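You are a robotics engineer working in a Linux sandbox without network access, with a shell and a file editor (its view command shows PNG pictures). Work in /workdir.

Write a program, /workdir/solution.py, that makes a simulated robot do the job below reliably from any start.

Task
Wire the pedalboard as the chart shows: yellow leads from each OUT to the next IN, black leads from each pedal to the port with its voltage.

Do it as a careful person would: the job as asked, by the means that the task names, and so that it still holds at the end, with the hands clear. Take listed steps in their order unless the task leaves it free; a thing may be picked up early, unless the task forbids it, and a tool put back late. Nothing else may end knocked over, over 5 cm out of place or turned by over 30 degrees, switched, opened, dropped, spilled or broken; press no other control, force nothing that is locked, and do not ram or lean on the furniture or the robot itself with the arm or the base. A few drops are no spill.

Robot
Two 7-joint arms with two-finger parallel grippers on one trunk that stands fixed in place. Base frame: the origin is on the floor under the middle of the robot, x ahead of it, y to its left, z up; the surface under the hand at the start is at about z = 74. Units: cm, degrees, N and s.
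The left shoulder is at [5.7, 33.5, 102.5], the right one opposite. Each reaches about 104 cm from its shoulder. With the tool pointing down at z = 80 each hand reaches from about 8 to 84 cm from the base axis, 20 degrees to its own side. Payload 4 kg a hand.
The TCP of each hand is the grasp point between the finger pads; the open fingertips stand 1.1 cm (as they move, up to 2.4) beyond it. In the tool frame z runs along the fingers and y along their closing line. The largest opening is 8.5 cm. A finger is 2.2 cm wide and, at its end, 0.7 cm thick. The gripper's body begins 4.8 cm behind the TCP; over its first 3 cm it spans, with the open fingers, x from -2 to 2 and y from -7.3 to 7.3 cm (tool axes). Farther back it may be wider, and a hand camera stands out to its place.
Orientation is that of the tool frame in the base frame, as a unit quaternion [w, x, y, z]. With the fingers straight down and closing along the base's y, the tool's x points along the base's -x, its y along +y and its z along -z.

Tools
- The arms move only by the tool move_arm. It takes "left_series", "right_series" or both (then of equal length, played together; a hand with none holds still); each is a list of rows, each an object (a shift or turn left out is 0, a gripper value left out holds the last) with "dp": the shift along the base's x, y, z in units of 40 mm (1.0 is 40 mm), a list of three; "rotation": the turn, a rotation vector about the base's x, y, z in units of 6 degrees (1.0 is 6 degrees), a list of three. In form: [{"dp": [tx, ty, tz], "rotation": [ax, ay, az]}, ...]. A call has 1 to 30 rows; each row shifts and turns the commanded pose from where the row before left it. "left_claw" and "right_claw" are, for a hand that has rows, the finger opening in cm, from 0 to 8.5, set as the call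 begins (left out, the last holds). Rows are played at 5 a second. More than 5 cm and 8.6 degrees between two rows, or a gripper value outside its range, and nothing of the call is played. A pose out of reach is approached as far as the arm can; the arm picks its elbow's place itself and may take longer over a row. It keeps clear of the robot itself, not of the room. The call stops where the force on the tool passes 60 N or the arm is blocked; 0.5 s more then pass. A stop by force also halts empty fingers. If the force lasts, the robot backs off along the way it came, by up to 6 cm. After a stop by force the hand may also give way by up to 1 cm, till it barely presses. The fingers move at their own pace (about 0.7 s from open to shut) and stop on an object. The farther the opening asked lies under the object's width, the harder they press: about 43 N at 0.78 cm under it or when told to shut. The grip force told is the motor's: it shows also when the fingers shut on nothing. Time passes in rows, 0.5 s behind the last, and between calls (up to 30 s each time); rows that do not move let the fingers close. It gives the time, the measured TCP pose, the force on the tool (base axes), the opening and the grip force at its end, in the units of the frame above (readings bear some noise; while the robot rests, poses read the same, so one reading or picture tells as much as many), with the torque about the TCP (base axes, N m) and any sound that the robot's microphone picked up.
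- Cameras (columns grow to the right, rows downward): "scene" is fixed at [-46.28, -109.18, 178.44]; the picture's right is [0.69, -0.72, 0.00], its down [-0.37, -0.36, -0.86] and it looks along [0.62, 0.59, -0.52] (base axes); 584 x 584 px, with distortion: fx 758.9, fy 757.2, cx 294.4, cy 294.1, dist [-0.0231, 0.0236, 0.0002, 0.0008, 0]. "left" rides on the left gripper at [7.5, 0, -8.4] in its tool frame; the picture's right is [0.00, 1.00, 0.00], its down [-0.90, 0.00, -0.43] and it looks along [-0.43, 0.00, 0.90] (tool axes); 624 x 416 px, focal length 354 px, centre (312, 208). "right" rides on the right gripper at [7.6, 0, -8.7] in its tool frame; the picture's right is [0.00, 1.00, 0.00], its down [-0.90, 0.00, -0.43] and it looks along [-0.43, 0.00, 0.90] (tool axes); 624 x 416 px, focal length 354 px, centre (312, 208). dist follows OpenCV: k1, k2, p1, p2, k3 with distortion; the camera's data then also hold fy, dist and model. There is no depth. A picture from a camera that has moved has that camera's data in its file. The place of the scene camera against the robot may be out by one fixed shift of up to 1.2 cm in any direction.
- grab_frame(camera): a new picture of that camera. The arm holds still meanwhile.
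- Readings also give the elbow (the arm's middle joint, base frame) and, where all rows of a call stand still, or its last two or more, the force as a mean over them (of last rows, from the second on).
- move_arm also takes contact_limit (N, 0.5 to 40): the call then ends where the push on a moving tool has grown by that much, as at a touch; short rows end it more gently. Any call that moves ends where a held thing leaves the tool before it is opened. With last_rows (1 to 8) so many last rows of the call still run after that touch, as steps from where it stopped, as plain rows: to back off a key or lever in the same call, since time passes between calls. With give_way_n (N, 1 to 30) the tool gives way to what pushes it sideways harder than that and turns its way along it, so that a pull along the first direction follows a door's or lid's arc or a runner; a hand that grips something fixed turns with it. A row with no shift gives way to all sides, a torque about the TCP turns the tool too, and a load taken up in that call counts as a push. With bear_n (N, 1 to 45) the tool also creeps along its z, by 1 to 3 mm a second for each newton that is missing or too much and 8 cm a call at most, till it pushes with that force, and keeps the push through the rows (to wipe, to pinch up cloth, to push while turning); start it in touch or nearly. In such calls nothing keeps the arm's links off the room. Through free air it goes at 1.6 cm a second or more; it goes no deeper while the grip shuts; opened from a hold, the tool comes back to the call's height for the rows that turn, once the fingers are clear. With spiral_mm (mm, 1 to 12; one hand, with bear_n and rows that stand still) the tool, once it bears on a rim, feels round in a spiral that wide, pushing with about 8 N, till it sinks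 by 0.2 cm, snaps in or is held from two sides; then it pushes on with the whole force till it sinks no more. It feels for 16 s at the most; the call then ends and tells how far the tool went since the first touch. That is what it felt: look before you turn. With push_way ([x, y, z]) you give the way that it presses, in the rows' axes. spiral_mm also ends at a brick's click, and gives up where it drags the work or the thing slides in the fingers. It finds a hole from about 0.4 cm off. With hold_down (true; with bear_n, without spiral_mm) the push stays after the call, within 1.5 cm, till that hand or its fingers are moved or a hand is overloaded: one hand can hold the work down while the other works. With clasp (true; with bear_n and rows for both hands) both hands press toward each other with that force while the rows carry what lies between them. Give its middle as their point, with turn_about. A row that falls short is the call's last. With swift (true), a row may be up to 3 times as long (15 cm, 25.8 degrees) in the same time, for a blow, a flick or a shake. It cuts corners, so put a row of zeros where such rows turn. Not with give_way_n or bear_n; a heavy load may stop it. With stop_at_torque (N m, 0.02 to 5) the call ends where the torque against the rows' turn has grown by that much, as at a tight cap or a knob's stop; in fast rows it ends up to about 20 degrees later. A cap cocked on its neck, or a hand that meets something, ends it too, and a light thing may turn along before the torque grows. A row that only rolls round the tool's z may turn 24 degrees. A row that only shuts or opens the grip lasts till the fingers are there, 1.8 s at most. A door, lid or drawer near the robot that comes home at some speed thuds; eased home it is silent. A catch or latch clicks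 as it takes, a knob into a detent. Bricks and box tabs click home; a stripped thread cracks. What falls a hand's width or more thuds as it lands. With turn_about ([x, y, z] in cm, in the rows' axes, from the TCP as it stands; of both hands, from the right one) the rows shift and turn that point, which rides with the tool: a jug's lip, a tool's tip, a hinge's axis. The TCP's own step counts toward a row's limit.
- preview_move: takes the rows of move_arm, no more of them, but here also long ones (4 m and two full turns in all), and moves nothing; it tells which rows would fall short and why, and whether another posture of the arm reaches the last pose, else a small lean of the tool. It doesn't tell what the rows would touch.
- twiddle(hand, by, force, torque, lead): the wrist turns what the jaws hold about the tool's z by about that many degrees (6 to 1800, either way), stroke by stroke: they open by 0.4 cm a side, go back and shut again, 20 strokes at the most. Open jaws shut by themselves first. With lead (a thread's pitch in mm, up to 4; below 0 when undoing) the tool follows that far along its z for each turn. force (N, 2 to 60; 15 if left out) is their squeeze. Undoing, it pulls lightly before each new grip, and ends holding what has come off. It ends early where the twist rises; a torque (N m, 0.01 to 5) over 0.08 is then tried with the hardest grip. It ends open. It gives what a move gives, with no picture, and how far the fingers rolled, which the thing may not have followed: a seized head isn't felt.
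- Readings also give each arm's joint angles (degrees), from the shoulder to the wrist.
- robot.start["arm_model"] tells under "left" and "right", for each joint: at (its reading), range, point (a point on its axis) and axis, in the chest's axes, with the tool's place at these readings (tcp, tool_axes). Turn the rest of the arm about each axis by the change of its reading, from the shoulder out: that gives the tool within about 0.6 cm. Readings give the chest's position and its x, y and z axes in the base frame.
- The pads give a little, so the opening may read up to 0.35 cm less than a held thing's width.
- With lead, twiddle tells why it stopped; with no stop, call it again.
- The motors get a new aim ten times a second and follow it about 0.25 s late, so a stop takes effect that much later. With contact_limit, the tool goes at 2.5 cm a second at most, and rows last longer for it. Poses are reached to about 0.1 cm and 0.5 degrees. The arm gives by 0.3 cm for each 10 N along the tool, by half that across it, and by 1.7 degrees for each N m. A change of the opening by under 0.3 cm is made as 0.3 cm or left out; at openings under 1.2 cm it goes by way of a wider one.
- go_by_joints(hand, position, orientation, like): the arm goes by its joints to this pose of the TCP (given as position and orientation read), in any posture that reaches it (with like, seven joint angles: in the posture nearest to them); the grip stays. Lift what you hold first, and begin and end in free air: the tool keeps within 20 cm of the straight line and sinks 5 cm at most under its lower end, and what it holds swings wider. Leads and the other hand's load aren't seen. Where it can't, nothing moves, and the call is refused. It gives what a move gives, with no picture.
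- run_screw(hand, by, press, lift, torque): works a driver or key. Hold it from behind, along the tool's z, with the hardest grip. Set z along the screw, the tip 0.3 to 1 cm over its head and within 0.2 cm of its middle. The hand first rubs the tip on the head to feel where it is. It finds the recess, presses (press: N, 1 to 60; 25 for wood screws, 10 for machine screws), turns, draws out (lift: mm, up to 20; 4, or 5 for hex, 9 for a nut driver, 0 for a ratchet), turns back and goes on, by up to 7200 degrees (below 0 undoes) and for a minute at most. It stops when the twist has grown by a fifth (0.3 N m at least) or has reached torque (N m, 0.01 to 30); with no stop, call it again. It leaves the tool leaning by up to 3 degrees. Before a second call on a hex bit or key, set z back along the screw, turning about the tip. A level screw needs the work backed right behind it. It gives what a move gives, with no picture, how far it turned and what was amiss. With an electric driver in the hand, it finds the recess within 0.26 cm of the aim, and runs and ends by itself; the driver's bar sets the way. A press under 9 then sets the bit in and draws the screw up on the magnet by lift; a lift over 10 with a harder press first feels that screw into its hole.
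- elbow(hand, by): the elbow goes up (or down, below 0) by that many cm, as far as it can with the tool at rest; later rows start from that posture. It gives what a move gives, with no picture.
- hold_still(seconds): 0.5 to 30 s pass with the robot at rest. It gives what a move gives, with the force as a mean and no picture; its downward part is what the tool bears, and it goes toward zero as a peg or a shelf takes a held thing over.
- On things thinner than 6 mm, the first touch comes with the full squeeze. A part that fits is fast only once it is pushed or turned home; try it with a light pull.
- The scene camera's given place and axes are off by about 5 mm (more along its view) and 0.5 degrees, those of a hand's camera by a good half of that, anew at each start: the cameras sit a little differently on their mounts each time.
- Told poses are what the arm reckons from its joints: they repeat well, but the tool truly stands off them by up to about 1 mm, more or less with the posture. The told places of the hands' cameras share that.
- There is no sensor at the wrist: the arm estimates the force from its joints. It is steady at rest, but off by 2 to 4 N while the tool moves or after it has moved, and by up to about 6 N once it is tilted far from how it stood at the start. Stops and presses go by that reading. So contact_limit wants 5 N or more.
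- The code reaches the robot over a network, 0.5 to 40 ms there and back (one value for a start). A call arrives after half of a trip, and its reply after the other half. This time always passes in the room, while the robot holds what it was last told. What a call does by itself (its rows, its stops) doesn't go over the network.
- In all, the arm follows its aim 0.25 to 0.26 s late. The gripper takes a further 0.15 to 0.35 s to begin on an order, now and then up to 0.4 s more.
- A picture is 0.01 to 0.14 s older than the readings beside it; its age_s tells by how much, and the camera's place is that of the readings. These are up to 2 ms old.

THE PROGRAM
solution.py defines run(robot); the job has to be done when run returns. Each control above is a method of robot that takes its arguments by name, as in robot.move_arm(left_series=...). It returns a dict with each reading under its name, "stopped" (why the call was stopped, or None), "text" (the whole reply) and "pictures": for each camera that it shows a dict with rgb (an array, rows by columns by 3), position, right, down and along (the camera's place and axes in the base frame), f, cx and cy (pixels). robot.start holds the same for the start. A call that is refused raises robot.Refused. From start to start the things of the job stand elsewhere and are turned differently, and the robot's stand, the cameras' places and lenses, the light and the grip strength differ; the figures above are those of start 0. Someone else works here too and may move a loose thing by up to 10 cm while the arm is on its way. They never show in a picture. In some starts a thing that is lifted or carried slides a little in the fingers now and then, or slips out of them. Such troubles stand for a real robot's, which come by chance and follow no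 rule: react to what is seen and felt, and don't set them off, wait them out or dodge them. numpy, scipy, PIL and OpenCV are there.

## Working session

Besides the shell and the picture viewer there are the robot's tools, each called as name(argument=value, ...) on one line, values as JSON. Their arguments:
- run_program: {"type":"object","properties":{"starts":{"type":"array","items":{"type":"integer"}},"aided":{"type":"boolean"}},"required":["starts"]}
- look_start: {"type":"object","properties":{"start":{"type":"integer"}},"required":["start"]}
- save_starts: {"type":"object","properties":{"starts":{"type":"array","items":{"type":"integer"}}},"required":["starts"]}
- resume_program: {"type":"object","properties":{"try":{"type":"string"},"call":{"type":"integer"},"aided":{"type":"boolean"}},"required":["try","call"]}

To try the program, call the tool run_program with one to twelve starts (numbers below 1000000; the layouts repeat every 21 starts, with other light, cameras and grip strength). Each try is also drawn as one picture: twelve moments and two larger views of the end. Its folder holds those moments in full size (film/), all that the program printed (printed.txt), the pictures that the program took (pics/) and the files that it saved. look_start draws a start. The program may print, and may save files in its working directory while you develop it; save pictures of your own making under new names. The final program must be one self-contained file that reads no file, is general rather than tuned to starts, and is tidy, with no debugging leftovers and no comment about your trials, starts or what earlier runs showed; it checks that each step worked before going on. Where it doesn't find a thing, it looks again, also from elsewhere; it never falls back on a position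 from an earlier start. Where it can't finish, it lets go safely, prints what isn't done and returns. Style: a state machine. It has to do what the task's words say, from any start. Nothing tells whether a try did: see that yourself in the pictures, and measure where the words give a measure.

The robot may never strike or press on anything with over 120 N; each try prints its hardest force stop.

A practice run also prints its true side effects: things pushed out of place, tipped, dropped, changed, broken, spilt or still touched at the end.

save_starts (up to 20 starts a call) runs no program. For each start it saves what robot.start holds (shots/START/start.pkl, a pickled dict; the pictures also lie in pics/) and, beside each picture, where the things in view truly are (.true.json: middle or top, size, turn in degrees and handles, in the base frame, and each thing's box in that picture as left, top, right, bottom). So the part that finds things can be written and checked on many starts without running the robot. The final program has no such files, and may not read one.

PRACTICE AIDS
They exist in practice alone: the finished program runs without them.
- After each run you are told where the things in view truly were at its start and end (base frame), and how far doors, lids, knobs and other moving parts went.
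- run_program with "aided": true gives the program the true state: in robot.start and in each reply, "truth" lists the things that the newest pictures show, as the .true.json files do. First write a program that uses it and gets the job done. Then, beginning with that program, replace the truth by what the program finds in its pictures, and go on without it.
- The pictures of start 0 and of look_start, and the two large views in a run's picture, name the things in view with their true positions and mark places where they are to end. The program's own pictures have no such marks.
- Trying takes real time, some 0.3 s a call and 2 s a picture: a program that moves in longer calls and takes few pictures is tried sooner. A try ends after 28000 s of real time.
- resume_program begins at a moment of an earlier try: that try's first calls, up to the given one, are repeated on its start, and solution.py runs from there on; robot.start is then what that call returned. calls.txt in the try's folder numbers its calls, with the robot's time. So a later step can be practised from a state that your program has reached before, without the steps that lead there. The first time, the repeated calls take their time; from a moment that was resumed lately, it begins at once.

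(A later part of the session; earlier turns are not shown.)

run_program(starts=[21,27,30,22,36,23,25,31,33,37,40,41], aided=true)

```text
start 21: the program ran to its end; ended at 1569 s after 893 calls; force stops 0; side effects: none; picture: runs/018_start21/film.png
truly, at the start (base frame, cm): patch lead middle [53.7, 21.0, 74.4]; patch plug middle [55.0, 38.3, 74.7], turned -4.0 degrees; patch plug middle [52.5, 3.7, 74.7], turned -4.0 degrees; patch lead middle [68.0, 26.3, 74.4]; patch plug middle [68.9, 43.6, 74.7], turned -3.0 degrees; patch plug middle [67.1, 8.9, 74.7], turned -3.0 degrees; patch lead middle [63.7, 23.3, 74.4]; patch plug middle [64.8, 40.6, 74.7], turned -4.0 degrees; patch plug middle [62.6, 6.0, 74.7], turned -4.0 degrees; power lead middle [67.6, -20.1, 74.3]; power plug middle [66.8, -1.7, 74.5], turned 0.0 degrees; power plug middle [65.9, -38.2, 74.6], turned -19.0 degrees; power lead middle [68.5, -35.3, 74.3]; power plug middle [68.8, -16.8, 74.6], turned 1.0 degrees; power plug middle [68.2, -53.9, 74.5], turned -1.0 degrees; power lead middle [62.8, -23.7, 74.3]
truly, at the end (base frame, cm): patch lead middle [54.2, -43.5, 74.4]; patch plug middle [54.4, -26.2, 74.7], turned -1.0 degrees; patch plug middle [54.2, -60.9, 74.7], turned 1.0 degrees; patch lead middle [60.5, 17.5, 76.1]; patch plug middle [70.2, 20.3, 78.1], turned -90.0 degrees; patch plug middle [70.2, 14.5, 78.1], turned 90.0 degrees; patch lead middle [62.5, -2.2, 77.0]; patch plug middle [70.2, 8.3, 78.1], turned -90.0 degrees; patch plug middle [70.2, -13.1, 78.1], turned 89.0 degrees; power lead middle [59.6, -40.0, 74.3]; power plug middle [58.8, -21.4, 74.6], turned 2.0 degrees; power plug middle [60.3, -58.6, 74.5], turned 3.0 degrees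; power lead middle [60.2, 7.7, 77.2]; power plug middle [61.7, 22.1, 75.0], turned 142.0 degrees; power plug middle [69.1, -6.1, 78.1], turned -92.0 degrees; power lead middle [60.9, 12.8, 76.7]
DEV TIME LIMIT
Not done: black lead between blue 12V and grey 12V.
Not done: black lead between grey 18V and green 18V.
Not done: yellow lead between green OUT and brown IN.
moves 37 setbacks 16 plugged 7 open 3 sim 1569 wall 2743

start 27: the program ran to its end; ended at 1577 s after 874 calls; force stops 0; side effects: none; picture: runs/018_start27/film.png
truly, at the start (base frame, cm): patch lead middle [26.6, 51.4, 74.4]; patch plug middle [14.7, 64.0, 74.7], turned 43.0 degrees; patch plug middle [38.5, 38.8, 74.7], turned 43.0 degrees; patch lead middle [33.6, 50.6, 74.4]; patch plug middle [21.5, 63.0, 74.7], turned 44.0 degrees; patch plug middle [45.8, 38.2, 74.7], turned 44.0 degrees; patch lead middle [37.0, 59.1, 74.4]; patch plug middle [24.4, 71.1, 74.7], turned 46.0 degrees; patch plug middle [49.5, 47.1, 74.7], turned 46.0 degrees; power lead middle [73.2, 17.9, 74.3]; power plug middle [60.3, 31.3, 74.6], turned 44.0 degrees; power plug middle [86.0, 4.5, 74.6], turned 44.0 degrees; power lead middle [57.9, 18.5, 74.3]; power plug middle [46.4, 33.1, 74.6], turned 39.0 degrees; power plug middle [69.9, 4.3, 74.6], turned 44.0 degrees; power lead middle [60.5, 16.6, 74.4]
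truly, at the end (base frame, cm): patch lead middle [33.4, 52.0, 76.9]; patch plug middle [38.9, 60.5, 78.1], turned -45.0 degrees; patch plug middle [43.0, 56.4, 78.1], turned 135.0 degrees; patch lead middle [64.2, 17.9, 75.7]; patch plug middle [66.9, 32.5, 78.1], turned -45.0 degrees; patch plug middle [72.5, 3.4, 74.7], turned 42.0 degrees; patch lead middle [49.3, 39.0, 77.1]; patch plug middle [47.4, 52.0, 78.1], turned -45.0 degrees; patch plug middle [62.5, 36.9, 78.1], turned 134.0 degrees; power lead middle [52.1, 32.3, 76.3]; power plug middle [54.2, 43.7, 78.1], turned -45.0 degrees; power plug middle [64.0, 33.9, 78.1], turned 136.0 degrees; power lead middle [37.6, 48.2, 77.3]; power plug middle [35.9, 62.0, 78.1], turned -45.0 degrees; power plug middle [51.5, 46.4, 78.1], turned 134.0 degrees; power lead middle [44.2, 40.7, 76.9]
DEV TIME LIMIT
Not done: yellow lead between green OUT and brown IN.
moves 37 setbacks 14 plugged 11 open 1 sim 1577 wall 2623

start 30: the program ran to its end; ended at 1265 s after 744 calls; force stops 0; side effects: none; picture: runs/018_start30/film.png
truly, at the start (base frame, cm): patch lead middle [55.2, 28.3, 74.4]; patch plug middle [54.6, 45.6, 74.7], turned 2.0 degrees; patch plug middle [55.7, 11.0, 74.7], turned 2.0 degrees; patch lead middle [59.1, 22.9, 74.4]; patch plug middle [59.1, 40.3, 74.7], turned 0.0 degrees; patch plug middle [59.1, 5.5, 74.7], turned 0.0 degrees; patch lead middle [65.6, 22.3, 74.4]; patch plug middle [68.3, 39.4, 74.7], turned -9.0 degrees; patch plug middle [62.9, 5.2, 74.7], turned -9.0 degrees; power lead middle [64.0, -30.9, 74.4]; power plug middle [68.1, -12.8, 74.5], turned -11.0 degrees; power plug middle [60.3, -49.2, 74.5], turned -11.0 degrees; power lead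 middle [56.9, -15.4, 74.3]; power plug middle [53.8, 2.8, 74.6], turned 10.0 degrees; power plug middle [60.1, -33.8, 74.6], turned 10.0 degrees; power lead middle [64.4, -23.4, 74.3]
truly, at the end (base frame, cm): patch lead middle [60.4, 23.2, 76.7]; patch plug middle [70.2, 25.3, 78.1], turned -91.0 degrees; patch plug middle [70.2, 19.5, 78.1], turned 90.0 degrees; patch lead middle [62.4, 2.8, 77.1]; patch plug middle [70.2, 13.3, 78.1], turned -90.0 degrees; patch plug middle [70.2, -8.1, 78.1], turned 89.0 degrees; patch lead middle [60.4, -17.5, 77.1]; patch plug middle [70.2, -14.3, 78.1], turned -90.0 degrees; patch plug middle [70.2, -21.6, 78.1], turned 90.0 degrees; power lead middle [60.8, 6.5, 76.1]; power plug middle [69.2, 16.4, 78.2], turned 90.0 degrees; power plug middle [69.2, -1.2, 78.2], turned -91.0 degrees; power lead middle [60.8, 17.5, 77.2]; power plug middle [69.2, 28.4, 78.0], turned -90.0 degrees; power plug middle [69.2, 6.4, 78.1], turned 90.0 degrees; power lead middle [59.7, -3.9, 76.2]
moves 37 setbacks 5 plugged 12 open 0 sim 1265 wall 2277

start 22: the program ran to its end; ended at 974 s after 550 calls; force stops 0; side effects: none; picture: runs/018_start22/film.png
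truly, at the start (base frame, cm): patch lead middle [68.3, 5.5, 74.4]; patch plug middle [69.2, 22.9, 74.7], turned -3.0 degrees; patch plug middle [66.9, -11.7, 74.7], turned -8.0 degrees; patch lead middle [64.5, 16.8, 74.8]; patch plug middle [67.3, 33.8, 74.7], turned -15.0 degrees; patch plug middle [64.9, -0.6, 74.7], turned 7.0 degrees; patch lead middle [59.4, 15.2, 74.4]; patch plug middle [57.1, 32.4, 74.7], turned 8.0 degrees; patch plug middle [61.7, -2.0, 74.7], turned 8.0 degrees; power lead middle [60.8, -38.5, 74.3]; power plug middle [65.4, -20.5, 74.5], turned -15.0 degrees; power plug middle [54.8, -56.1, 74.5], turned -21.0 degrees; power lead middle [58.7, -29.2, 74.5]; power plug middle [56.5, -10.9, 74.5], turned 3.0 degrees; power plug middle [61.7, -47.5, 74.6], turned 6.0 degrees; power lead middle [57.3, -29.8, 74.3]
truly, at the end (base frame, cm): patch lead middle [60.3, -27.6, 77.0]; patch plug middle [70.2, -24.3, 78.1], turned -90.0 degrees; patch plug middle [70.2, -31.6, 78.1], turned 91.0 degrees; patch lead middle [60.4, 13.1, 76.7]; patch plug middle [70.2, 15.3, 78.1], turned -90.0 degrees; patch plug middle [70.2, 9.5, 78.1], turned 90.0 degrees; patch lead middle [62.5, -7.3, 77.0]; patch plug middle [70.2, 3.3, 78.1], turned -90.0 degrees; patch plug middle [70.2, -18.1, 78.1], turned 90.0 degrees; power lead middle [59.9, -2.6, 76.7]; power plug middle [69.2, 6.4, 78.1], turned -90.0 degrees; power plug middle [69.2, -11.2, 78.0], turned 89.0 degrees; power lead middle [60.8, 7.7, 77.0]; power plug middle [69.2, 18.4, 78.1], turned -90.0 degrees; power plug middle [69.2, -3.6, 78.1], turned 90.0 degrees; power lead middle [59.6, -14.9, 76.8]
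moves 25 setbacks 1 plugged 12 open 0 sim 974 wall 1887

start 36: the program ran to its end; ended at 764 s after 436 calls; force stops 0; side effects: none; picture: runs/018_start36/film.png
truly, at the start (base frame, cm): patch lead middle [68.5, 12.3, 74.4]; patch plug middle [66.9, 29.5, 74.7], turned 4.0 degrees; patch plug middle [70.0, -5.0, 74.7], turned 3.0 degrees; patch lead middle [57.0, 6.0, 74.4]; patch plug middle [54.3, 23.1, 74.7], turned 9.0 degrees; patch plug middle [59.7, -11.2, 74.7], turned 9.0 degrees; patch lead middle [66.3, 1.5, 74.4]; patch plug middle [69.1, 18.6, 74.7], turned -12.0 degrees; patch plug middle [64.3, -15.8, 74.7], turned -5.0 degrees; power lead middle [57.8, -50.4, 74.3]; power plug middle [56.8, -31.8, 74.6], turned 3.0 degrees; power plug middle [58.7, -68.9, 74.6], turned 3.0 degrees; power lead middle [58.6, -39.9, 74.3]; power plug middle [57.2, -21.4, 74.6], turned 4.0 degrees; power plug middle [60.0, -58.4, 74.6], turned 4.0 degrees; power lead middle [66.1, -33.5, 74.3]
truly, at the end (base frame, cm): patch lead middle [60.4, 3.1, 76.7]; patch plug middle [70.2, 5.3, 78.1], turned -90.0 degrees; patch plug middle [70.2, -0.5, 78.1], turned 90.0 degrees; patch lead middle [62.5, -17.3, 77.1]; patch plug middle [70.2, -6.7, 78.1], turned -90.0 degrees; patch plug middle [70.2, -28.1, 78.1], turned 90.0 degrees; patch lead middle [60.4, -37.5, 77.1]; patch plug middle [70.2, -34.3, 78.1], turned -90.0 degrees; patch plug middle [70.2, -41.6, 78.1], turned 90.0 degrees; power lead middle [60.8, -2.3, 77.1]; power plug middle [69.2, 8.4, 78.1], turned -90.0 degrees; power plug middle [69.2, -13.6, 78.1], turned 90.0 degrees; power lead middle [59.6, -23.9, 76.6]; power plug middle [69.2, -17.4, 78.1], turned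 -90.0 degrees; power plug middle [69.2, -31.2, 78.1], turned 90.0 degrees; power lead middle [60.0, -12.0, 76.9]
moves 19 setbacks 0 plugged 12 open 0 sim 764 wall 1373

start 23: the program ran to its end; ended at 1152 s after 698 calls; force stops 0; side effects: none; picture: runs/018_start23/film.png
truly, at the start (base frame, cm): patch lead middle [55.0, 19.5, 74.4]; patch plug middle [54.3, 36.8, 74.7], turned 3.0 degrees; patch plug middle [55.8, 2.1, 74.7], turned 3.0 degrees; patch lead middle [67.2, 11.8, 74.4]; patch plug middle [66.7, 29.1, 74.7], turned 2.0 degrees; patch plug middle [67.7, -5.5, 74.7], turned 2.0 degrees; patch lead middle [64.2, 22.7, 74.4]; patch plug middle [63.4, 40.0, 74.7], turned 3.0 degrees; patch plug middle [65.0, 5.4, 74.7], turned 3.0 degrees; power lead middle [54.7, -26.7, 74.3]; power plug middle [55.1, -8.1, 74.6], turned -1.0 degrees; power plug middle [54.3, -45.3, 74.6], turned -1.0 degrees; power lead middle [61.8, -33.4, 74.3]; power plug middle [65.2, -15.1, 74.6], turned -10.0 degrees; power plug middle [58.2, -51.6, 74.5], turned -11.0 degrees; power lead middle [66.0, -25.8, 74.3]
truly, at the end (base frame, cm): patch lead middle [60.4, 18.1, 76.8]; patch plug middle [70.2, 20.3, 78.1], turned -90.0 degrees; patch plug middle [70.2, 14.5, 78.1], turned 90.0 degrees; patch lead middle [57.6, -42.1, 74.7]; patch plug middle [57.4, -24.8, 74.7], turned -169.0 degrees; patch plug middle [56.3, -59.4, 74.7], turned 173.0 degrees; patch lead middle [62.5, -2.3, 77.0]; patch plug middle [70.2, 8.3, 78.1], turned -90.0 degrees; patch plug middle [70.2, -13.1, 78.1], turned 90.0 degrees; power lead middle [60.8, 12.7, 77.1]; power plug middle [69.2, 23.4, 78.0], turned -90.0 degrees; power plug middle [69.2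, 1.4, 78.1], turned 90.0 degrees; power lead middle [60.6, -14.7, 75.6]; power plug middle [68.2, -2.0, 74.6], turned -104.0 degrees; power plug middle [57.1, -32.7, 74.6], turned -9.0 degrees; power lead middle [59.9, 2.3, 76.7]
DEV TIME LIMIT
Not done: black lead between grey 18V and green 18V.
Not done: yellow lead between green OUT and brown IN.
moves 37 setbacks 25 plugged 9 open 2 sim 1152 wall 1926

start 25: the program ran to its end; ended at 1207 s after 720 calls; force stops 0; side effects: none; picture: runs/018_start25/film.png
truly, at the start (base frame, cm): patch lead middle [54.0, 14.7, 74.4]; patch plug middle [53.8, 32.1, 74.7], turned 1.0 degrees; patch plug middle [54.3, -2.6, 74.7], turned 1.0 degrees; patch lead middle [59.6, 16.3, 74.4]; patch plug middle [59.8, 33.7, 74.7], turned -1.0 degrees; patch plug middle [59.3, -1.0, 74.7], turned -1.0 degrees; patch lead middle [65.9, 16.7, 74.4]; patch plug middle [68.1, 33.9, 74.7], turned -7.0 degrees; patch plug middle [63.7, -0.5, 74.7], turned -7.0 degrees; power lead middle [55.6, -30.6, 74.3]; power plug middle [54.9, -12.0, 74.6], turned 2.0 degrees; power plug middle [56.2, -49.1, 74.6], turned 2.0 degrees; power lead middle [63.4, -38.1, 74.4]; power plug middle [67.8, -20.1, 74.5], turned -6.0 degrees; power plug middle [58.4, -56.0, 74.5], turned -13.0 degrees; power lead middle [63.6, -33.6, 74.3]
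truly, at the end (base frame, cm): patch lead middle [60.4, 13.1, 76.6]; patch plug middle [70.2, 15.3, 78.1], turned -90.0 degrees; patch plug middle [70.2, 9.5, 78.1], turned 90.0 degrees; patch lead middle [60.4, -27.6, 77.0]; patch plug middle [70.2, -24.3, 78.1], turned -90.0 degrees; patch plug middle [70.2, -31.6, 78.1], turned 90.0 degrees; patch lead middle [62.5, -7.3, 77.0]; patch plug middle [70.2, 3.3, 78.1], turned -90.0 degrees; patch plug middle [70.2, -18.1, 78.1], turned 89.0 degrees; power lead middle [60.8, 7.8, 77.0]; power plug middle [69.2, 18.4, 78.0], turned -90.0 degrees; power plug middle [69.2, -3.6, 78.1], turned 90.0 degrees; power lead middle [59.6, -14.2, 76.3]; power plug middle [69.2, -7.4, 78.1], turned -89.0 degrees; power plug middle [69.2, -21.2, 78.0], turned 97.0 degrees; power lead middle [60.1, -2.0, 76.5]
moves 35 setbacks 10 plugged 12 open 0 sim 1207 wall 2050

start 31: the program ran to its end; ended at 1162 s after 678 calls; force stops 0; side effects: none; picture: runs/018_start31/film.png
truly, at the start (base frame, cm): patch lead middle [67.6, 17.7, 74.4]; patch plug middle [67.8, 35.0, 74.7], turned -1.0 degrees; patch plug middle [67.4, 0.3, 74.7], turned -1.0 degrees; patch lead middle [58.8, 17.0, 74.4]; patch plug middle [59.7, 34.4, 74.7], turned -3.0 degrees; patch plug middle [57.9, -0.3, 74.7], turned -3.0 degrees; patch lead middle [62.6, 18.7, 74.4]; patch plug middle [63.2, 36.0, 74.7], turned -2.0 degrees; patch plug middle [61.9, 1.3, 74.7], turned -2.0 degrees; power lead middle [59.6, -35.8, 74.3]; power plug middle [61.9, -17.4, 74.5], turned -4.0 degrees; power plug middle [58.6, -54.4, 74.5], turned 2.0 degrees; power lead middle [55.2, -28.4, 74.5]; power plug middle [60.4, -10.6, 74.5],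 turned -16.0 degrees; power plug middle [51.0, -46.5, 74.5], turned -14.0 degrees; power lead middle [66.1, -32.4, 74.3]
truly, at the end (base frame, cm): patch lead middle [60.7, 18.0, 76.2]; patch plug middle [70.2, 20.3, 78.1], turned -90.0 degrees; patch plug middle [70.2, 14.5, 78.1], turned 90.0 degrees; patch lead middle [58.9, -41.9, 74.6]; patch plug middle [58.8, -24.5, 74.7], turned -179.0 degrees; patch plug middle [58.2, -59.2, 74.7], turned 177.0 degrees; patch lead middle [62.5, -2.5, 76.5]; patch plug middle [70.2, 8.3, 78.1], turned -89.0 degrees; patch plug middle [70.2, -13.1, 78.1], turned 89.0 degrees; power lead middle [62.7, 12.5, 76.5]; power plug middle [69.2, 23.4, 78.1], turned -89.0 degrees; power plug middle [69.2, 1.4, 78.2], turned 90.0 degrees; power lead middle [55.8, -40.2, 74.3]; power plug middle [57.5, -21.7, 74.6], turned -5.0 degrees; power plug middle [53.9, -58.7, 74.6], turned -5.0 degrees; power lead middle [59.1, -1.4, 74.5]
DEV TIME LIMIT
Not done: black lead between blue 12V and grey 12V.
Not done: black lead between grey 18V and green 18V.
Not done: yellow lead between green OUT and brown IN.
moves 37 setbacks 19 plugged 7 open 3 sim 1162 wall 1980

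start 33: the program ran to its end; ended at 1383 s after 783 calls; force stops 0; side effects: none; picture: runs/018_start33/film.png
truly, at the start (base frame, cm): patch lead middle [52.7, 15.1, 74.4]; patch plug middle [52.2, 32.4, 74.7], turned 2.0 degrees; patch plug middle [53.2, -2.2, 74.7], turned 2.0 degrees; patch lead middle [69.2, 19.4, 74.4]; patch plug middle [71.1, 36.6, 74.7], turned -6.0 degrees; patch plug middle [67.3, 2.1, 74.7], turned -6.0 degrees; patch lead middle [63.9, 12.2, 74.4]; patch plug middle [66.2, 29.4, 74.7], turned -8.0 degrees; patch plug middle [61.6, -5.0, 74.7], turned -8.0 degrees; power lead middle [54.5, -31.7, 74.3]; power plug middle [54.7, -13.2, 74.6], turned 0.0 degrees; power plug middle [54.4, -50.3, 74.6], turned 0.0 degrees; power lead middle [63.7, -34.4, 74.3]; power plug middle [67.2, -16.2, 74.5], turned -1.0 degrees; power plug middle [59.5, -52.5, 74.5], turned -3.0 degrees; power lead middle [62.7, -31.7, 74.3]
truly, at the end (base frame, cm): patch lead middle [60.3, 13.0, 76.9]; patch plug middle [70.2, 15.3, 78.1], turned -90.0 degrees; patch plug middle [70.2, 9.5, 78.1], turned 90.0 degrees; patch lead middle [62.4, -7.3, 77.2]; patch plug middle [70.2, 3.3, 78.1], turned -89.0 degrees; patch plug middle [70.2, -18.1, 78.1], turned 89.0 degrees; patch lead middle [59.5, -48.4, 74.5]; patch plug middle [59.8, -31.0, 74.7], turned -2.0 degrees; patch plug middle [59.1, -65.7, 74.7], turned -2.0 degrees; power lead middle [60.8, 7.9, 77.2]; power plug middle [69.2, 18.4, 78.1], turned -89.0 degrees; power plug middle [69.2, -3.6, 78.1], turned 90.0 degrees; power lead middle [61.4, -39.2, 74.3]; power plug middle [63.4, -20.8, 74.6], turned 4.0 degrees; power plug middle [58.4, -57.6, 74.6], turned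 -7.0 degrees; power lead middle [59.3, 1.3, 77.3]
DEV TIME LIMIT
Not done: black lead between blue 12V and grey 12V.
Not done: black lead between grey 18V and green 18V.
Not done: yellow lead between green OUT and brown IN.
moves 37 setbacks 15 plugged 7 open 3 sim 1382 wall 2642

start 37: the program ran to its end; ended at 1247 s after 755 calls; force stops 0; side effects: none; picture: runs/018_start37/film.png
truly, at the start (base frame, cm): patch lead middle [67.9, 23.8, 74.4]; patch plug middle [67.4, 41.1, 74.7], turned -1.0 degrees; patch plug middle [69.8, 6.5, 74.7], turned 8.0 degrees; patch lead middle [57.5, 12.3, 74.4]; patch plug middle [57.2, 29.7, 74.7], turned 1.0 degrees; patch plug middle [58.0, -5.0, 74.7], turned 1.0 degrees; patch lead middle [65.5, 9.0, 74.4]; patch plug middle [64.4, 26.3, 74.7], turned 4.0 degrees; patch plug middle [66.9, -8.3, 74.7], turned 5.0 degrees; power lead middle [64.9, -43.3, 74.4]; power plug middle [65.8, -24.8, 74.5], turned -2.0 degrees; power plug middle [63.8, -61.8, 74.5], turned -3.0 degrees; power lead middle [60.0, -31.3, 74.3]; power plug middle [59.3, -12.7, 74.6], turned 2.0 degrees; power plug middle [60.6, -49.8, 74.6], turned 2.0 degrees; power lead middle [63.7, -35.0, 74.3]
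truly, at the end (base frame, cm): patch lead middle [60.3, 12.3, 77.0]; patch plug middle [70.2, 15.3, 78.1], turned 89.0 degrees; patch plug middle [70.2, 9.5, 78.1], turned -89.0 degrees; patch lead middle [62.5, -7.3, 76.8]; patch plug middle [70.2, 3.3, 78.1], turned -89.0 degrees; patch plug middle [70.2, -18.1, 78.1], turned 89.0 degrees; patch lead middle [53.9, -45.7, 74.4]; patch plug middle [55.2, -28.4, 74.7], turned -5.0 degrees; patch plug middle [53.1, -63.1, 74.7], turned -2.0 degrees; power lead middle [61.0, -1.2, 77.1]; power plug middle [69.2, 6.4, 78.1], turned -90.0 degrees; power plug middle [69.2, -11.2, 78.1], turned -91.0 degrees; power lead middle [61.0, 7.6, 77.3]; power plug middle [69.2, 18.4, 78.1], turned -90.0 degrees; power plug middle [69.2, -3.6, 78.0], turned 90.0 degrees; power lead middle [59.8, -14.1, 76.0]
DEV TIME LIMIT
Not done: yellow lead between green OUT and brown IN.
moves 37 setbacks 15 plugged 10 open 1 sim 1246 wall 2218

start 40: the program ran to its end; ended at 1328 s after 762 calls; force stops 0; side effects: none; picture: runs/018_start40/film.png
truly, at the start (base frame, cm): patch lead middle [62.2, 12.7, 74.4]; patch plug middle [58.3, 29.5, 74.7], turned 8.0 degrees; patch plug middle [66.3, -4.1, 74.7], turned 10.0 degrees; patch lead middle [56.4, 1.9, 74.4]; patch plug middle [57.1, 19.2, 74.7], turned -2.0 degrees; patch plug middle [55.7, -15.5, 74.7], turned -2.0 degrees; patch lead middle [61.5, 3.8, 74.5]; patch plug middle [66.3, 20.1, 74.7], turned -25.0 degrees; patch plug middle [61.2, -13.5, 74.7], turned 6.0 degrees; power lead middle [54.4, -45.8, 74.3]; power plug middle [54.5, -27.2, 74.6], turned 0.0 degrees; power plug middle [54.2, -64.4, 74.6], turned 0.0 degrees; power lead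 middle [67.6, -43.5, 74.3]; power plug middle [67.2, -25.0, 74.6], turned 1.0 degrees; power plug middle [67.9, -62.1, 74.6], turned 1.0 degrees; power lead middle [60.6, -45.3, 74.3]
truly, at the end (base frame, cm): patch lead middle [62.4, -17.3, 77.1]; patch plug middle [70.2, -6.7, 78.1], turned -90.0 degrees; patch plug middle [70.2, -28.1, 78.1], turned 89.0 degrees; patch lead middle [60.4, 3.1, 76.8]; patch plug middle [70.2, 5.3, 78.1], turned -90.0 degrees; patch plug middle [70.2, -0.5, 78.1], turned 90.0 degrees; patch lead middle [55.9, -55.4, 74.4]; patch plug middle [57.6, -38.1, 74.7], turned -6.0 degrees; patch plug middle [54.1, -72.7, 74.7], turned -7.0 degrees; power lead middle [60.8, -2.6, 77.3]; power plug middle [69.2, 8.4, 78.2], turned -91.0 degrees; power plug middle [69.2, -13.6, 78.1], turned 89.0 degrees; power lead middle [58.4, -23.5, 75.5]; power plug middle [69.2, -17.4, 78.1], turned -90.0 degrees; power plug middle [66.2, -33.7, 74.7], turned 75.0 degrees; power lead middle [59.9, -12.0, 76.8]
DEV TIME LIMIT
Not done: black lead between grey 18V and green 18V.
Not done: yellow lead between green OUT and brown IN.
moves 37 setbacks 26 plugged 10 open 2 sim 1328 wall 2148

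start 41: the program ran to its end; ended at 1211 s after 714 calls; force stops 0; side effects: none; picture: runs/018_start41/film.png
truly, at the start (base frame, cm): patch lead middle [53.9, 17.3, 74.4]; patch plug middle [53.6, 34.6, 74.7], turned 1.0 degrees; patch plug middle [54.1, -0.1, 74.7], turned 1.0 degrees; patch lead middle [59.0, 15.5, 74.4]; patch plug middle [59.8, 32.9, 74.7], turned -3.0 degrees; patch plug middle [58.1, -1.8, 74.7], turned -3.0 degrees; patch lead middle [65.2, 13.2, 74.4]; patch plug middle [64.3, 30.5, 74.7], turned 3.0 degrees; patch plug middle [66.2, -4.2, 74.7], turned 3.0 degrees; power lead middle [56.0, -30.8, 74.3]; power plug middle [56.2, -12.2, 74.6], turned -1.0 degrees; power plug middle [55.8, -49.3, 74.6], turned -1.0 degrees; power lead middle [69.4, -37.9, 74.3]; power plug middle [68.3, -19.3, 74.6], turned 4.0 degrees; power plug middle [70.7, -56.4, 74.6], turned 4.0 degrees; power lead middle [61.9, -32.4, 74.3]
truly, at the end (base frame, cm): patch lead middle [60.4, 12.9, 76.9]; patch plug middle [70.2, 15.3, 78.1], turned -90.0 degrees; patch plug middle [70.2, 9.5, 78.1], turned 90.0 degrees; patch lead middle [62.5, -7.3, 77.0]; patch plug middle [70.2, 3.3, 78.1], turned -90.0 degrees; patch plug middle [70.2, -18.1, 78.1], turned 90.0 degrees; patch lead middle [60.4, -27.5, 77.0]; patch plug middle [70.2, -24.3, 78.1], turned -90.0 degrees; patch plug middle [70.2, -31.6, 78.1], turned 90.0 degrees; power lead middle [60.8, 7.8, 77.2]; power plug middle [69.2, 18.4, 78.1], turned -90.0 degrees; power plug middle [69.2, -3.6, 78.1], turned 90.0 degrees; power lead middle [59.6, -14.4, 76.0]; power plug middle [69.2, -7.4, 78.0], turned -89.0 degrees; power plug middle [69.2, -21.2, 78.0], turned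 90.0 degrees; power lead middle [60.6, -3.5, 76.8]
moves 34 setbacks 7 plugged 12 open 0 sim 1211 wall 2144
```

```bash
cd /workdir; python3 tmp/br.py $(ls runs | grep 018_)
```

```text
== 018_start21
1 rB(-7,-41,y-87)t-34>(-14,-54,y-96) | 2 rB(-5,-37,y-111)t-24>(-9,-54,y-96) ? | 3 rY(-18,6,y-94)>(-16,-59,y-90) ? | 4 lY(-8,8,y-93)t28>greenIN rock | 5 lY(-2,44,y87)>(-9,51,y99) ? | 6 lY(-15,12,y84)t12>blueOUT !CARRY | 7 lY(-17,12,y92)t20>blueOUT !CARRY | 8 lYc(-16,7,y89)>(-13,10,y98) ? | 9 rY(-13,13,y83)t20>blueOUT | 10 lY(-4,19,y-82)R>(-8,18,y-87) ? | 11 lY(-7,18,y-85)t12>blueIN rock rock rock !SEAT !UNHOOK ? | 12 lY@(-2,16,y0)t12>blueIN ? | 13 lY(-15,40,y84)t12>redOUT ? | 14 rB(-9,-54,y-101)>(-12,-60,y-102) | 15 rB(-9,-17,y83)>(-14,-2,y90) | 16 lBc(-14,-8,y82)>(-13,4,y90) | 17 lB(-14,11,y97)t20>red9V spi rock rock rock !SEAT !UNHOOK | 18 lB(-3,26,y15)t12>red9V spi | 19 lB(-14,-4,y-82)t12>grey9V spi rock rock rock !SEAT !UNHOOK | 20 lB(-3,2,y-42)t20>grey9V spi | 21 rBc(-4,-42,y113)T>(-11,-40,y113) | 22 rB(-5,-18,y57)t28>blue12V spi rock rock rock !SEAT !UNHOOK | 23 lB(-4,14,y34)t12>blue12V !GRASP !UNHOOK | 24 lB(-4,14,y33)t20>blue12V spi rock rock rock !SEAT | 25 lBc(-10,11,y72)t-12>(-9,5,y86) | 26 lBc(-14,1,y41)>(-16,-2,y41) | 27 lBc(-15,4,y45)>(-9,0,y88) | 28 lBc(-14,-1,y35)t12>(-15,3,y35) | 29 lBc(-15,3,y47)>(-16,10,y47) | 30 rB(-13,-44,y-85)>(-10,-57,y-86) | 31 rB(-14,-12,y-65)t12>grey12V | 32 lBc(-10,14,y34)t24>(-10,19,y91) | 33 lBc(-15,7,y102)>(-14,13,y102) | 34 lB(-11,14,y-80)t6>blue12V !GRASP | 35 lB(-11,14,y-78)t-24>(-10,25,y91) | 36 lB(-9,24,y32)t20>blue12V !LOOK | 37 lB(-9,24,y33)t12>blue12V !GRASP ? TIME LIMIT
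== 018_start22
1 rB(-16,-50,y-111)>(-16,-54,y-105) | 2 rB(-16,-42,y-88)>(-13,-58,y-93) | 3 rY(-4,-4,y-97)R>(-7,-58,y-92) | 4 rY(-9,6,y-82)t12>greenIN | 5 lY(-4,39,y73)>(-9,51,y95) | 6 lY(-17,12,y91)t12>blueOUT | 7 lY(-6,19,y-88)t12>blueIN | 8 lY(-15,40,y85)t12>redOUT | 9 lB(-14,-4,y94)>(-16,26,y95) | 10 lB(-16,26,y95)t12>red9V spi | 11 lB(-13,-4,y-83)R>(-16,-3,y-104) | 12 rB(-16,-3,y-91)t12>grey9V spi | 13 rB(-6,-18,y76)t20>blue12V spi | 14 rY(-9,-44,y-86)R>(-7,-58,y-84) | 15 rB(-13,-18,y-101)R>(-7,-18,y-84) | 16 rB(-7,-18,y-73)t12>grey12V spi rock rock rock !SEAT | 17 rB@(-2,-5,y0)t12>grey12V | 18 rB(-11,-13,y78)t12>grey18V spi | 19 rYc(-10,-36,y84)>(-7,-36,y84) | 20 rB(-12,-31,y-86)t12>green18V spi | 21 rY(-7,-25,y94)>(-10,-25,y95) | 22 rY(-10,-25,y97)t20>greenOUT rock | 23 rY(-16,-41,y-90)t20>brownIN rock
== 018_start23
1 rB(-13,-49,y-101)>(-16,-57,y-104) | 2 rB(-1,-44,y-71)t-12>(-7,-53,y-90) | 3 rY(-3,-2,y-89)R>(-12,-57,y-93) | 4 rY(-8,3,y-89)t6>greenIN | 5 lY(-12,15,y81)t12>blueOUT !CARRY | 6 lY(-16,38,y93)>(-16,54,y92) | 7 lY(-14,14,y83)t20>blueOUT | 8 lY(-16,21,y-92)t12>blueIN rock | 9 lY(-20,40,y102)t12>redOUT | 10 lB(-16,-6,y89)t6>red9V | 11 lB(-16,-3,y-89)t12>grey9V | 12 rB(-8,-17,y95)t28>blue12V !LOOK | 13 rB(-8,-17,y95)t20>blue12V spi rock rock rock !SEAT | 14 lB@(-2,14,y0)t12>blue12V rock rock rock !SEAT !UNHOOK | 15 lB(-3,14,y19)t20>blue12V spi | 16 rB(-14,-50,y-102)t-12>(-16,-47,y-103) | 17 rBc(-11,-19,y68)t-34>(-14,-18,y85) | 18 rB(-9,-17,y-74)t12>grey12V | 19 rB(-12,-10,y69)t12>grey18V spi rock rock rock !SEAT !UNHOOK | 20 rB@(-2,0,y0)t12>grey18V !GRASP | 21 rB@(-2,0,y0)t12>grey18V !GRASP | 22 rB@(-2,0,y0)t12>(-16,16,y95) !GRASP | 23 rB@(-2,0,y0)t12>(-16,16,y95) !GRASP | 24 rB@(-2,0,y0)t12>(-16,16,y95) !GRASP | 25 rB@(-2,0,y0)t12>(-16,16,y95) !GRASP | 26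 rB@(-2,0,y0)t12>(-16,16,y95) !GRASP | 27 rB@(-2,0,y0)t12>(-16,16,y95) !GRASP | 28 rB@(-2,0,y0)t12>(-16,16,y95) !GRASP | 29 rB@(-2,0,y0)t12>(-16,16,y95) !GRASP | 30 rB@(-2,0,y0)t12>(-16,16,y95) !GRASP | 31 rB@(-2,0,y0)t12>(-16,16,y95) !GRASP | 32 rB@(-2,0,y0)t12>(-16,16,y95) !GRASP | 33 rB@(-2,0,y0)t12>(-16,16,y95) !GRASP | 34 rB@(-2,0,y0)t12>(-16,16,y95) !GRASP | 35 rB@(-2,0,y0)t12>(-16,16,y95) !GRASP | 36 rB@(-2,0,y0)t12>(-16,16,y95) !GRASP | 37 rB@(-2,0,y0)t12>(-16,16,y95) !GRASP TIME LIMIT
== 018_start25
1 rB(-5,-45,y-82)>(-7,-55,y-88) | 2 rB(-12,-49,y-103)>(-13,-54,y-105) | 3 rY(-11,6,y-91)>(-10,-58,y-90) | 4 lY(-7,7,y-97)>(-10,3,y-102) | 5 rY(-10,3,y-101)t12>greenIN | 6 lY(-13,13,y81)t12>blueOUT | 7 lY(-17,5,y-89)t12>blueIN rock rock rock !SEAT !UNHOOK | 8 lY@(-2,16,y0)t12>blueIN | 9 lY(-18,39,y91)t12>redOUT rock | 10 lB(-16,-6,y92)>(-16,2,y92) | 11 lB(-16,2,y90)t12>red9V spi | 12 rB(-15,-4,y-88)t12>grey9V spi | 13 rB(-4,-18,y75)R>(-15,-15,y92) !LOOK | 14 rB(-4,-18,y76)R>(-16,-10,y95) !LOOK | 15 rBc(-5,-22,y69)t-34T>(-15,-19,y92) !GRASP | 16 rB(-4,-18,y76)R>(-16,6,y94) !LOOK | 17 rBc(-5,-22,y69)t-34T>(-15,-3,y93) !LOOK | 18 rB(-4,-18,y76)R>(-16,11,y94) !LOOK | 19 rBc(-6,-24,y69)t-44T>(-13,-24,y90) | 20 rBc(-7,-51,y-91)>(-8,-48,y-87) | 21 rB(-10,-17,y123)T>(-10,-13,y94) | 22 rB(-10,-13,y96)t20>blue12V | 23 rY(-11,-55,y-85)>(-7,-58,y-83) | 24 rB(-12,-46,y-91)>(-12,-51,y-100) | 25 rBc(-10,-12,y-87)t-24>(-14,-10,y-100) | 26 rB(-15,-16,y-88)t12>grey12V | 27 rB(-8,-15,y69)t12>grey18V spi | 28 rY(-13,-26,y107)R>(-7,-19,y89) | 29 rY(-8,-52,y-90)>(-12,-58,y-97) | 30 rB(-12,-32,y-93)t12>green18V spi rock rock rock !SEAT !UNHOOK | 31 rB(-2,-16,y6)t28>green18V | 32 rY(-8,-26,y81)t20>greenOUT | 33 rY(-17,-41,y-92)t20>brownIN
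== 018_start27
1 lB(-7,-44,y-91)t-44T>(-13,-46,y-101) | 2 lY(-11,10,y-91)t-44T>(-10,-48,y-90) !LOOK | 3 lYc(-11,18,y-91)t24>(-10,-39,y-90) | 4 lYc(-3,40,y-95)>(-8,38,y-95) | 5 lYc(-5,19,y-73)t12>(-7,17,y-90) | 6 lY(-9,11,y-95)t12>greenIN !CARRY | 7 lY(-9,7,y-91)t20>greenIN rock | 8 lY(-15,48,y89)>(-16,60,y91) | 9 lY(-14,20,y82)t20>blueOUT | 10 lY(-16,27,y-91)t20>blueIN | 11 lY(-19,46,y102)>(-16,50,y105) | 12 lY(-17,47,y94)t12>redOUT | 13 lB(-15,5,y84)t12>red9V spi rock rock rock !SEAT !UNHOOK | 14 lB@(-2,32,y0)t12>red9V rock rock rock !SEAT !UNHOOK | 15 lB@(-2,32,y0)t12>(-9,51,y85) | 16 lBc(-11,-8,y-90)t12>(-15,-24,y-92) | 17 lB(-13,14,y-98)t20>grey9V spi | 18 lB(-11,41,y70)t6>red9V spi | 19 lBc(-14,-1,y96)T>(-15,3,y90) | 20 lB(-15,8,y89)t20>blue12V spi rock rock rock !SEAT !UNHOOK | 21 lBc(-10,19,y24)t12>(-11,13,y79) | 22 lBc(-17,3,y60)>(-14,3,y60) | 23 lB(-11,20,y119)t-24T>(-16,21,y93) | 24 lB(-17,21,y99)t12>blue12V | 25 lB(-15,-8,y-88)t12>grey12V spi rock !SEAT | 26 lB@(-2,3,y0)t12>grey12V rock rock rock !SEAT !UNHOOK | 27 lB(-6,-10,y79)t12>grey18V | 28 lY(-11,-14,y82)TR>(-16,-15,y99) !GRASP !UNHOOK | 29 lYc(-12,-29,y72)>(-15,-26,y72) | 30 lYc(-15,-38,y-73)t24>(-15,-41,y-92) | 31 lB(-10,-24,y-81)t12>green18V spi !SEAT | 32 lB(-4,-11,y-16)t20>green18V | 33 lYc(-13,-20,y94)T>(-11,-16,y82) | 34 lYc(-12,-18,y80)T>(-14,-20,y94) | 35 lY(-15,-13,y96)T>(-16,-10,y96) | 36 lY(-17,-10,y99)T>(-12,-10,y88) | 37 lY(-12,-10,y89)t20>greenOUT TIME LIMIT
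== 018_start30
1 rB(-6,-43,y-89)>(-7,-52,y-91) | 2 rY(-8,5,y-99)t-12>(-16,-56,y-94) | 3 rY(-12,4,y-86)t6>greenIN | 4 lYc(-14,3,y104)>(-11,5,y104) | 5 lY(-16,44,y92)>(-7,55,y78) | 6 lY(-14,15,y82)t12>blueOUT | 7 lY(-14,23,y-104)t12>blueIN | 8 lY(-14,43,y81)t12>redOUT rock | 9 lB(-17,2,y100)t12>red9V spi | 10 rY(-17,-31,y-92)>(-12,-56,y-89) | 11 lBc(-11,12,y-101)>(-13,15,y-101) | 12 lBc(-13,10,y-84)>(-8,9,y-84) | 13 lBc(-13,12,y-88)>(-8,14,y-88) | 14 lBc(-12,9,y-93)t-34T>(-15,11,y-93) | 15 lB(-14,1,y-74)t20>grey9V spi | 16 rBc(-8,-34,y84)>(-15,-30,y84) !LOOK | 17 rBc(-8,-38,y88)>(-14,-35,y88) !CARRY | 18 rB(-7,-52,y-97)>(-7,-58,y-92) | 19 rB(-4,-14,y69)R>(-9,2,y86) | 20 rBc(-8,-10,y75)t24>(-14,-10,y75) | 21 lBc(-12,-8,y64)t12>(-11,-5,y64) !LOOK | 22 rBc(-14,-13,y73)>(-15,-16,y73) | 23 rBc(-11,-8,y57)t12>(-15,-3,y57) | 24 lBc(-14,-2,y38)>(-16,5,y38) | 25 lBc(-14,5,y20)>(-11,6,y73) | 26 lB(-3,9,y7)t12>blue12V !GRASP | 27 lB(-3,9,y6)t20>blue12V spi | 28 rB(-18,-14,y-109)t12>grey12V spi | 29 rY(-11,-49,y-92)>(-10,-53,y-88) | 30 rB(-8,-21,y93)t12>grey18V spi | 31 rYc(-12,-31,y82)>(-15,-31,y82) | 32 rB(-9,-28,y-77)t12>green18V spi rock rock rock !WITHDRAW | 33 rB(-9,-29,y-78)t20>green18V spi | 34 rY(-14,-20,y76)t20>greenOUT | 35 rY(-18,-39,y-95)t20>brownIN
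== 018_start31
1 rB(-20,-45,y-104)>(-16,-57,y-96) | 2 rB(-6,-49,y-94)>(-9,-54,y-98) | 3 rY(-13,3,y-93)>(-7,-58,y-89) | 4 rY(-9,4,y-92)t6>greenIN | 5 lY(-3,36,y91)>(-15,53,y104) | 6 lY(-15,13,y84)t12>blueOUT rock | 7 lY(-7,21,y-77)t12>blueIN !CARRY | 8 lY(-7,21,y-77)t20>blueIN rock | 9 lY(-18,40,y97)t12>redOUT rock | 10 rB(-9,-16,y86)t12>(-7,12,y86) | 11 lB(-7,12,y63)t12>red9V spi | 12 rYc(-6,-25,y-79)t24>(-12,-48,y-90) | 13 lBc(-10,13,y-99)>(-12,15,y-99) | 14 lBc(-12,7,y-91)t-44T>(-14,10,y-91) | 15 lBc(-15,4,y-85)>(-8,2,y-84) | 16 lBc(-13,9,y-84)>(-10,7,y-84) | 17 lBc(-10,13,y-100)>(-7,17,y-100) | 18 lBc(-8,3,y-107)>(-14,2,y-100) | 19 lB(-11,-4,y-114)t12>grey9V spi !WITHDRAW | 20 rB(-16,-4,y-117)t12>grey9V spi rock | 21 rBc(-6,-32,y82)t-44T>(-11,-28,y82) | 22 rB(-5,-14,y56)t28>blue12V spi rock rock rock !SEAT !UNHOOK | 23 lB@(-2,14,y0)t12>blue12V !GRASP | 24 lB@(-2,14,y0)t12>blue12V !GRASP | 25 lB@(-2,14,y0)t12>(-16,15,y102) !GRASP | 26 lB@(-2,14,y0)t12>(-16,15,y102) !GRASP | 27 lB@(-2,14,y0)t12>(-16,15,y102) !GRASP | 28 lB@(-2,14,y0)t12>(-16,15,y102) !GRASP | 29 lB@(-2,14,y0)t12>(-16,15,y102) !GRASP | 30 lB@(-2,14,y0)t12>(-16,15,y102) !GRASP | 31 lB@(-2,14,y0)t12>(-16,15,y102) !GRASP | 32 lB@(-2,14,y0)t12>(-16,15,y102) !GRASP | 33 lB@(-2,14,y0)t12>(-16,15,y102) !GRASP | 34 lB@(-2,14,y0)t12>(-16,15,y102) !GRASP | 35 lB@(-2,14,y0)t12>(-16,15,y102) !GRASP | 36 lB@(-2,14,y0)t12>(-16,15,y102) !GRASP | 37 lB@(-2,14,y0)t12>(-16,15,y102) !GRASP TIME LIMIT
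== 018_start33
1 rB(-11,-46,y-93)>(-13,-54,y-102) | 2 rB(-6,-43,y-94)>(-7,-54,y-87) | 3 rY(-9,3,y-97)>(-12,-58,y-92) | 4 lY(-3,10,y-96)R>(-13,6,y-112) | 5 rY(-13,7,y-108)t12>greenIN | 6 lY(-13,13,y79)t12>blueOUT | 7 lY(-17,6,y-88)t12>blueIN | 8 lY(-19,39,y98)t12>redOUT | 9 lB(-16,-6,y89)>(-16,0,y90) | 10 lB(-16,1,y89)t12>red9V | 11 rB(-15,-3,y-88)t12>grey9V | 12 rB(-9,-16,y95)t20>blue12V spi rock rock rock !SEAT !UNHOOK | 13 lB(-2,14,y8)t12>blue12V spi !WITHDRAW | 14 lB(-18,16,y84)t20>blue12V spi rock rock rock !SEAT | 15 lB(-3,15,y19)t6>blue12V !GRASP !UNHOOK | 16 lBc(-7,13,y54)>(-7,24,y90) !LOOK | 17 lB(-3,15,y19)t20>blue12V spi rock rock rock !SEAT !UNHOOK | 18 lBc(-9,11,y78)t-24>(-14,6,y101) | 19 lB(-11,11,y45)t-12>(-16,11,y105) | 20 lB(-16,12,y108)R>(-16,15,y103) | 21 lBc(-15,10,y69)>(-9,10,y91) | 22 lBc(-8,12,y113)T>(-9,15,y90) !LOOK | 23 rBc(-13,-7,y70)t24>(-10,-9,y70) | 24 rBc(-7,0,y92)>(-4,-3,y92) !LOOK | 25 rBc(-7,2,y93)t12>(-10,1,y93) | 26 lBc(-9,11,y98)t-12>(-14,21,y93) | 27 rB(-14,-9,y-86)t12>grey12V spi | 28 lBc(-17,17,y108)>(-10,17,y91) | 29 lBc(-10,15,y78)t12>(-4,15,y78) !LOOK | 30 lBc(-10,11,y87)t-24>(-6,11,y87) !LOOK | 31 lBc(-9,18,y84)t-12>(-13,11,y105) | 32 lBc(-17,14,y90)>(-11,17,y94) ? | 33 lBc(-16,12,y93)>(-16,15,y93) | 34 lB(-12,19,y-57)t12>blue12V !GRASP | 35 lBc(-15,16,y87)t24>(-8,12,y83) ? | 36 lBc(-7,-3,y141)t12T>(-4,-0,y141) | 37 rB(-14,19,y106)t20>blue12V !LOOK TIME LIMIT
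== 018_start36
1 rB(-7,-35,y-96)t-12>(-16,-53,y-104) | 2 rY(-6,3,y-94)t12>(-7,-58,y-92) | 3 rY(-11,7,y-81)t12>greenIN rock | 4 rB(-11,-41,y-85)R>(-10,-56,y-87) | 5 lY(-4,39,y90)>(-15,53,y105) | 6 rY(-17,13,y94)t12>blueOUT | 7 lY(-6,22,y-77)t12>blueIN | 8 lY(-19,40,y98)t12>redOUT | 9 rB(-14,-15,y93)t20>red9V | 10 rB(-14,-3,y-85)t12>grey9V | 11 rB(-7,-17,y56)t12>blue12V | 12 rB(-17,-15,y-94)t12>grey12V | 13 rB(-12,-20,y93)t12>grey18V | 14 rB(-14,-30,y-88)t12>green18V | 15 rY(-5,-25,y84)R>(-9,-25,y92) | 16 rY(-9,-25,y94)t20>greenOUT | 17 rY(-16,-41,y-88)t20>brownIN
== 018_start37
1 rB(-10,-41,y-88)>(-15,-52,y-95) | 2 rB(-4,-45,y-78)t-12>(-12,-57,y-96) | 3 rY(-4,1,y-84)R>(-18,-54,y-95) | 4 rY(-14,-0,y-88)t12>greenIN spi | 5 lY(-3,48,y89)>(-9,53,y102) | 6 lY(-17,13,y91)t12>blueOUT !CARRY | 7 rY(-18,13,y94)t12>blueOUT spi | 8 lYc(-4,33,y-77)>(-9,31,y-77) | 9 lY(-5,19,y-69)t12>blueIN | 10 lY(-16,41,y90)t12>redOUT | 11 rB(-12,-16,y86)>(-13,6,y89) | 12 lBc(-14,-2,y80)>(-15,19,y91) | 13 lB(-18,27,y108)t12>red9V | 14 rB(-15,-2,y-87)t12>grey9V | 15 rB(-7,-21,y90)R>(-10,-19,y88) | 16 rB(-6,-16,y75)t20>blue12V spi rock rock rock !SEAT | 17 lBc(-10,13,y51)t-12>(-9,5,y81) | 18 lBc(-14,2,y22)>(-14,-2,y22) | 19 lBc(-13,0,y33)t12>(-14,5,y33) | 20 lBc(-13,4,y34)t24>(-15,11,y34) | 21 rB(-18,-8,y-66)t12>grey12V spi | 22 lBc(-10,15,y47)t12>(-13,19,y100) !LOOK | 23 lB(-2,16,y-1)t12>blue12V !LOOK | 24 lB(-2,16,y-1)t20>blue12V !LOOK | 25 lB(-2,16,y0)t6>blue12V !LOOK | 26 lBc(-11,14,y48)>(-9,11,y87) !LOOK | 27 rB(-2,16,y-1)t20>blue12V !GRASP !UNHOOK | 28 rBc(-10,15,y46)t12>(-8,19,y84) !LOOK | 29 rBc(-6,-3,y184)T>(-10,2,y184) POP !CARRY | 30 rB(-5,-3,y-23)t12>grey12V spi | 31 lB(-4,20,y29)t12>blue12V !GRASP !UNHOOK | 32 rBc(-10,15,y61)>(-13,19,y100) | 33 lB(-6,12,y-41)t20>blue12V spi rock rock rock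 !SEAT | 34 lB(-5,16,y-29)t6>blue12V !GRASP | 35 lB(-6,15,y-32)t12>blue12V spi | 36 rB(-10,-18,y96)t12>grey18V | 37 rB(-13,-28,y-86)t12>green18V spi TIME LIMIT
== 018_start40
1 rB(-11,-47,y-93)>(-13,-55,y-95) | 2 rB(-3,-45,y-88)T>(-9,-55,y-97) | 3 rY(-10,4,y-84)>(-16,-55,y-94) | 4 rY(-11,5,y-83)t12>greenIN rock !UNHOOK | 5 lY(-13,35,y85)>(-7,53,y82) | 6 rY(-10,15,y80)t12>blueOUT | 7 lY(-11,21,y-95)t12>blueIN | 8 lY(-15,40,y84)t12>redOUT rock | 9 rB(-16,-10,y90)t20>red9V spi rock rock rock !SEAT !UNHOOK | 10 rB(-15,-2,y-87)t12>grey9V spi rock rock rock !SEAT | 11 rB(-3,3,y-12)t20>grey9V | 12 lB(-3,27,y10)t6>red9V spi | 13 rB(-10,-18,y85)t12>blue12V spi | 14 rB(-11,-16,y-80)t12>grey12V spi rock rock rock !SEAT !UNHOOK | 15 rB(-3,-7,y-37)t20>grey12V | 16 rBc(-6,-35,y80)t24>(-9,-34,y80) | 17 rB(-4,-18,y70)R>(-7,-17,y87) | 18 rB(-7,-17,y82)t12>grey18V | 19 rB(-11,-29,y-81)t12>green18V spi rock rock rock !SEAT !UNHOOK | 20 rB@(-2,-14,y0)t12>green18V !GRASP | 21 rB@(-2,-14,y0)t12>green18V !GRASP | 22 rB@(-2,-14,y0)t12>(-9,-31,y-87) !GRASP | 23 rB@(-2,-14,y0)t12>(-9,-31,y-87) !GRASP | 24 rB@(-2,-14,y0)t12>(-9,-31,y-87) !GRASP | 25 rB@(-2,-14,y0)t12>(-10,-31,y-91) !GRASP | 26 rB@(-2,-14,y0)t12>(-10,-31,y-91) !GRASP | 27 rB@(-2,-14,y0)t12>(-9,-31,y-87) !GRASP | 28 rB@(-2,-14,y0)t12>(-9,-31,y-87) !GRASP | 29 rB@(-2,-14,y0)t12>(-9,-31,y-87) !GRASP | 30 rB@(-2,-14,y0)t12>(-9,-31,y-87) !GRASP | 31 rB@(-2,-14,y0)t12>(-10,-31,y-91) !GRASP | 32 rB@(-2,-14,y0)t12>(-10,-31,y-91) !GRASP | 33 rB@(-2,-14,y0)t12>(-10,-31,y-91) !GRASP | 34 rB@(-2,-14,y0)t12>(-10,-31,y-91) !GRASP | 35 rB@(-2,-14,y0)t12>(-10,-31,y-91) !GRASP | 36 rB@(-2,-14,y0)t12>(-9,-31,y-87) !GRASP | 37 rB@(-2,-14,y0)t12>(-9,-31,y-87) !GRASP TIME LIMIT
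== 018_start41
1 rB(-10,-45,y-93)>(-13,-55,y-97) | 2 rB(-0,-50,y-86)>(-9,-55,y-99) | 3 rY(-5,3,y-87)R>(-7,-58,y-90) | 4 rY(-13,6,y-93)t12>greenIN | 5 lY(-17,40,y91)>(-16,53,y90) | 6 lY(-15,13,y87)t12>blueOUT | 7 lY(-17,20,y-92)t12>blueIN rock | 8 lY(-19,39,y101)t12>redOUT | 9 lB(-15,-6,y90)>(-16,0,y92) | 10 lB(-16,0,y90)t12>red9V | 11 rB(-15,-4,y-88)t12>grey9V spi | 12 rB(-9,-19,y84)t20>blue12V spi rock rock rock !SEAT !UNHOOK | 13 lBc(-10,13,y44)>(-10,4,y79) | 14 lBc(-14,0,y43)t12>(-15,7,y43) | 15 lBc(-10,13,y25)t24>(-9,9,y71) | 16 lBc(-10,13,y57)>(-15,23,y90) | 17 rB(-17,-9,y-88)t12>grey12V | 18 lB(-13,24,y46)t12>blue12V !LOOK | 19 lB(-13,24,y46)t20>blue12V !LOOK | 20 lB(-14,24,y50)t6>blue12V !LOOK | 21 lB(-13,24,y49)t12>blue12V !LOOK | 22 lBc(-15,16,y101)>(-10,17,y91) | 23 lB(-18,21,y57)t20>blue12V spi | 24 rBc(-5,-35,y80)t-34T>(-13,-34,y80) | 25 rB(-4,-20,y48)t28>grey18V spi rock rock rock !SEAT ? | 26 rB@(-2,-1,y0)t12>grey18V ? | 27 rY(-11,-48,y-82)>(-7,-58,y-85) | 28 rYc(-10,-35,y103)>(-7,-28,y90) | 29 rY(-7,-52,y-89)>(-12,-58,y-97) | 30 rB(-12,-31,y-95)t12>green18V | 31 rY(-8,-26,y82)t20>greenOUT | 32 rY(-17,-41,y-93)t20>brownIN
```

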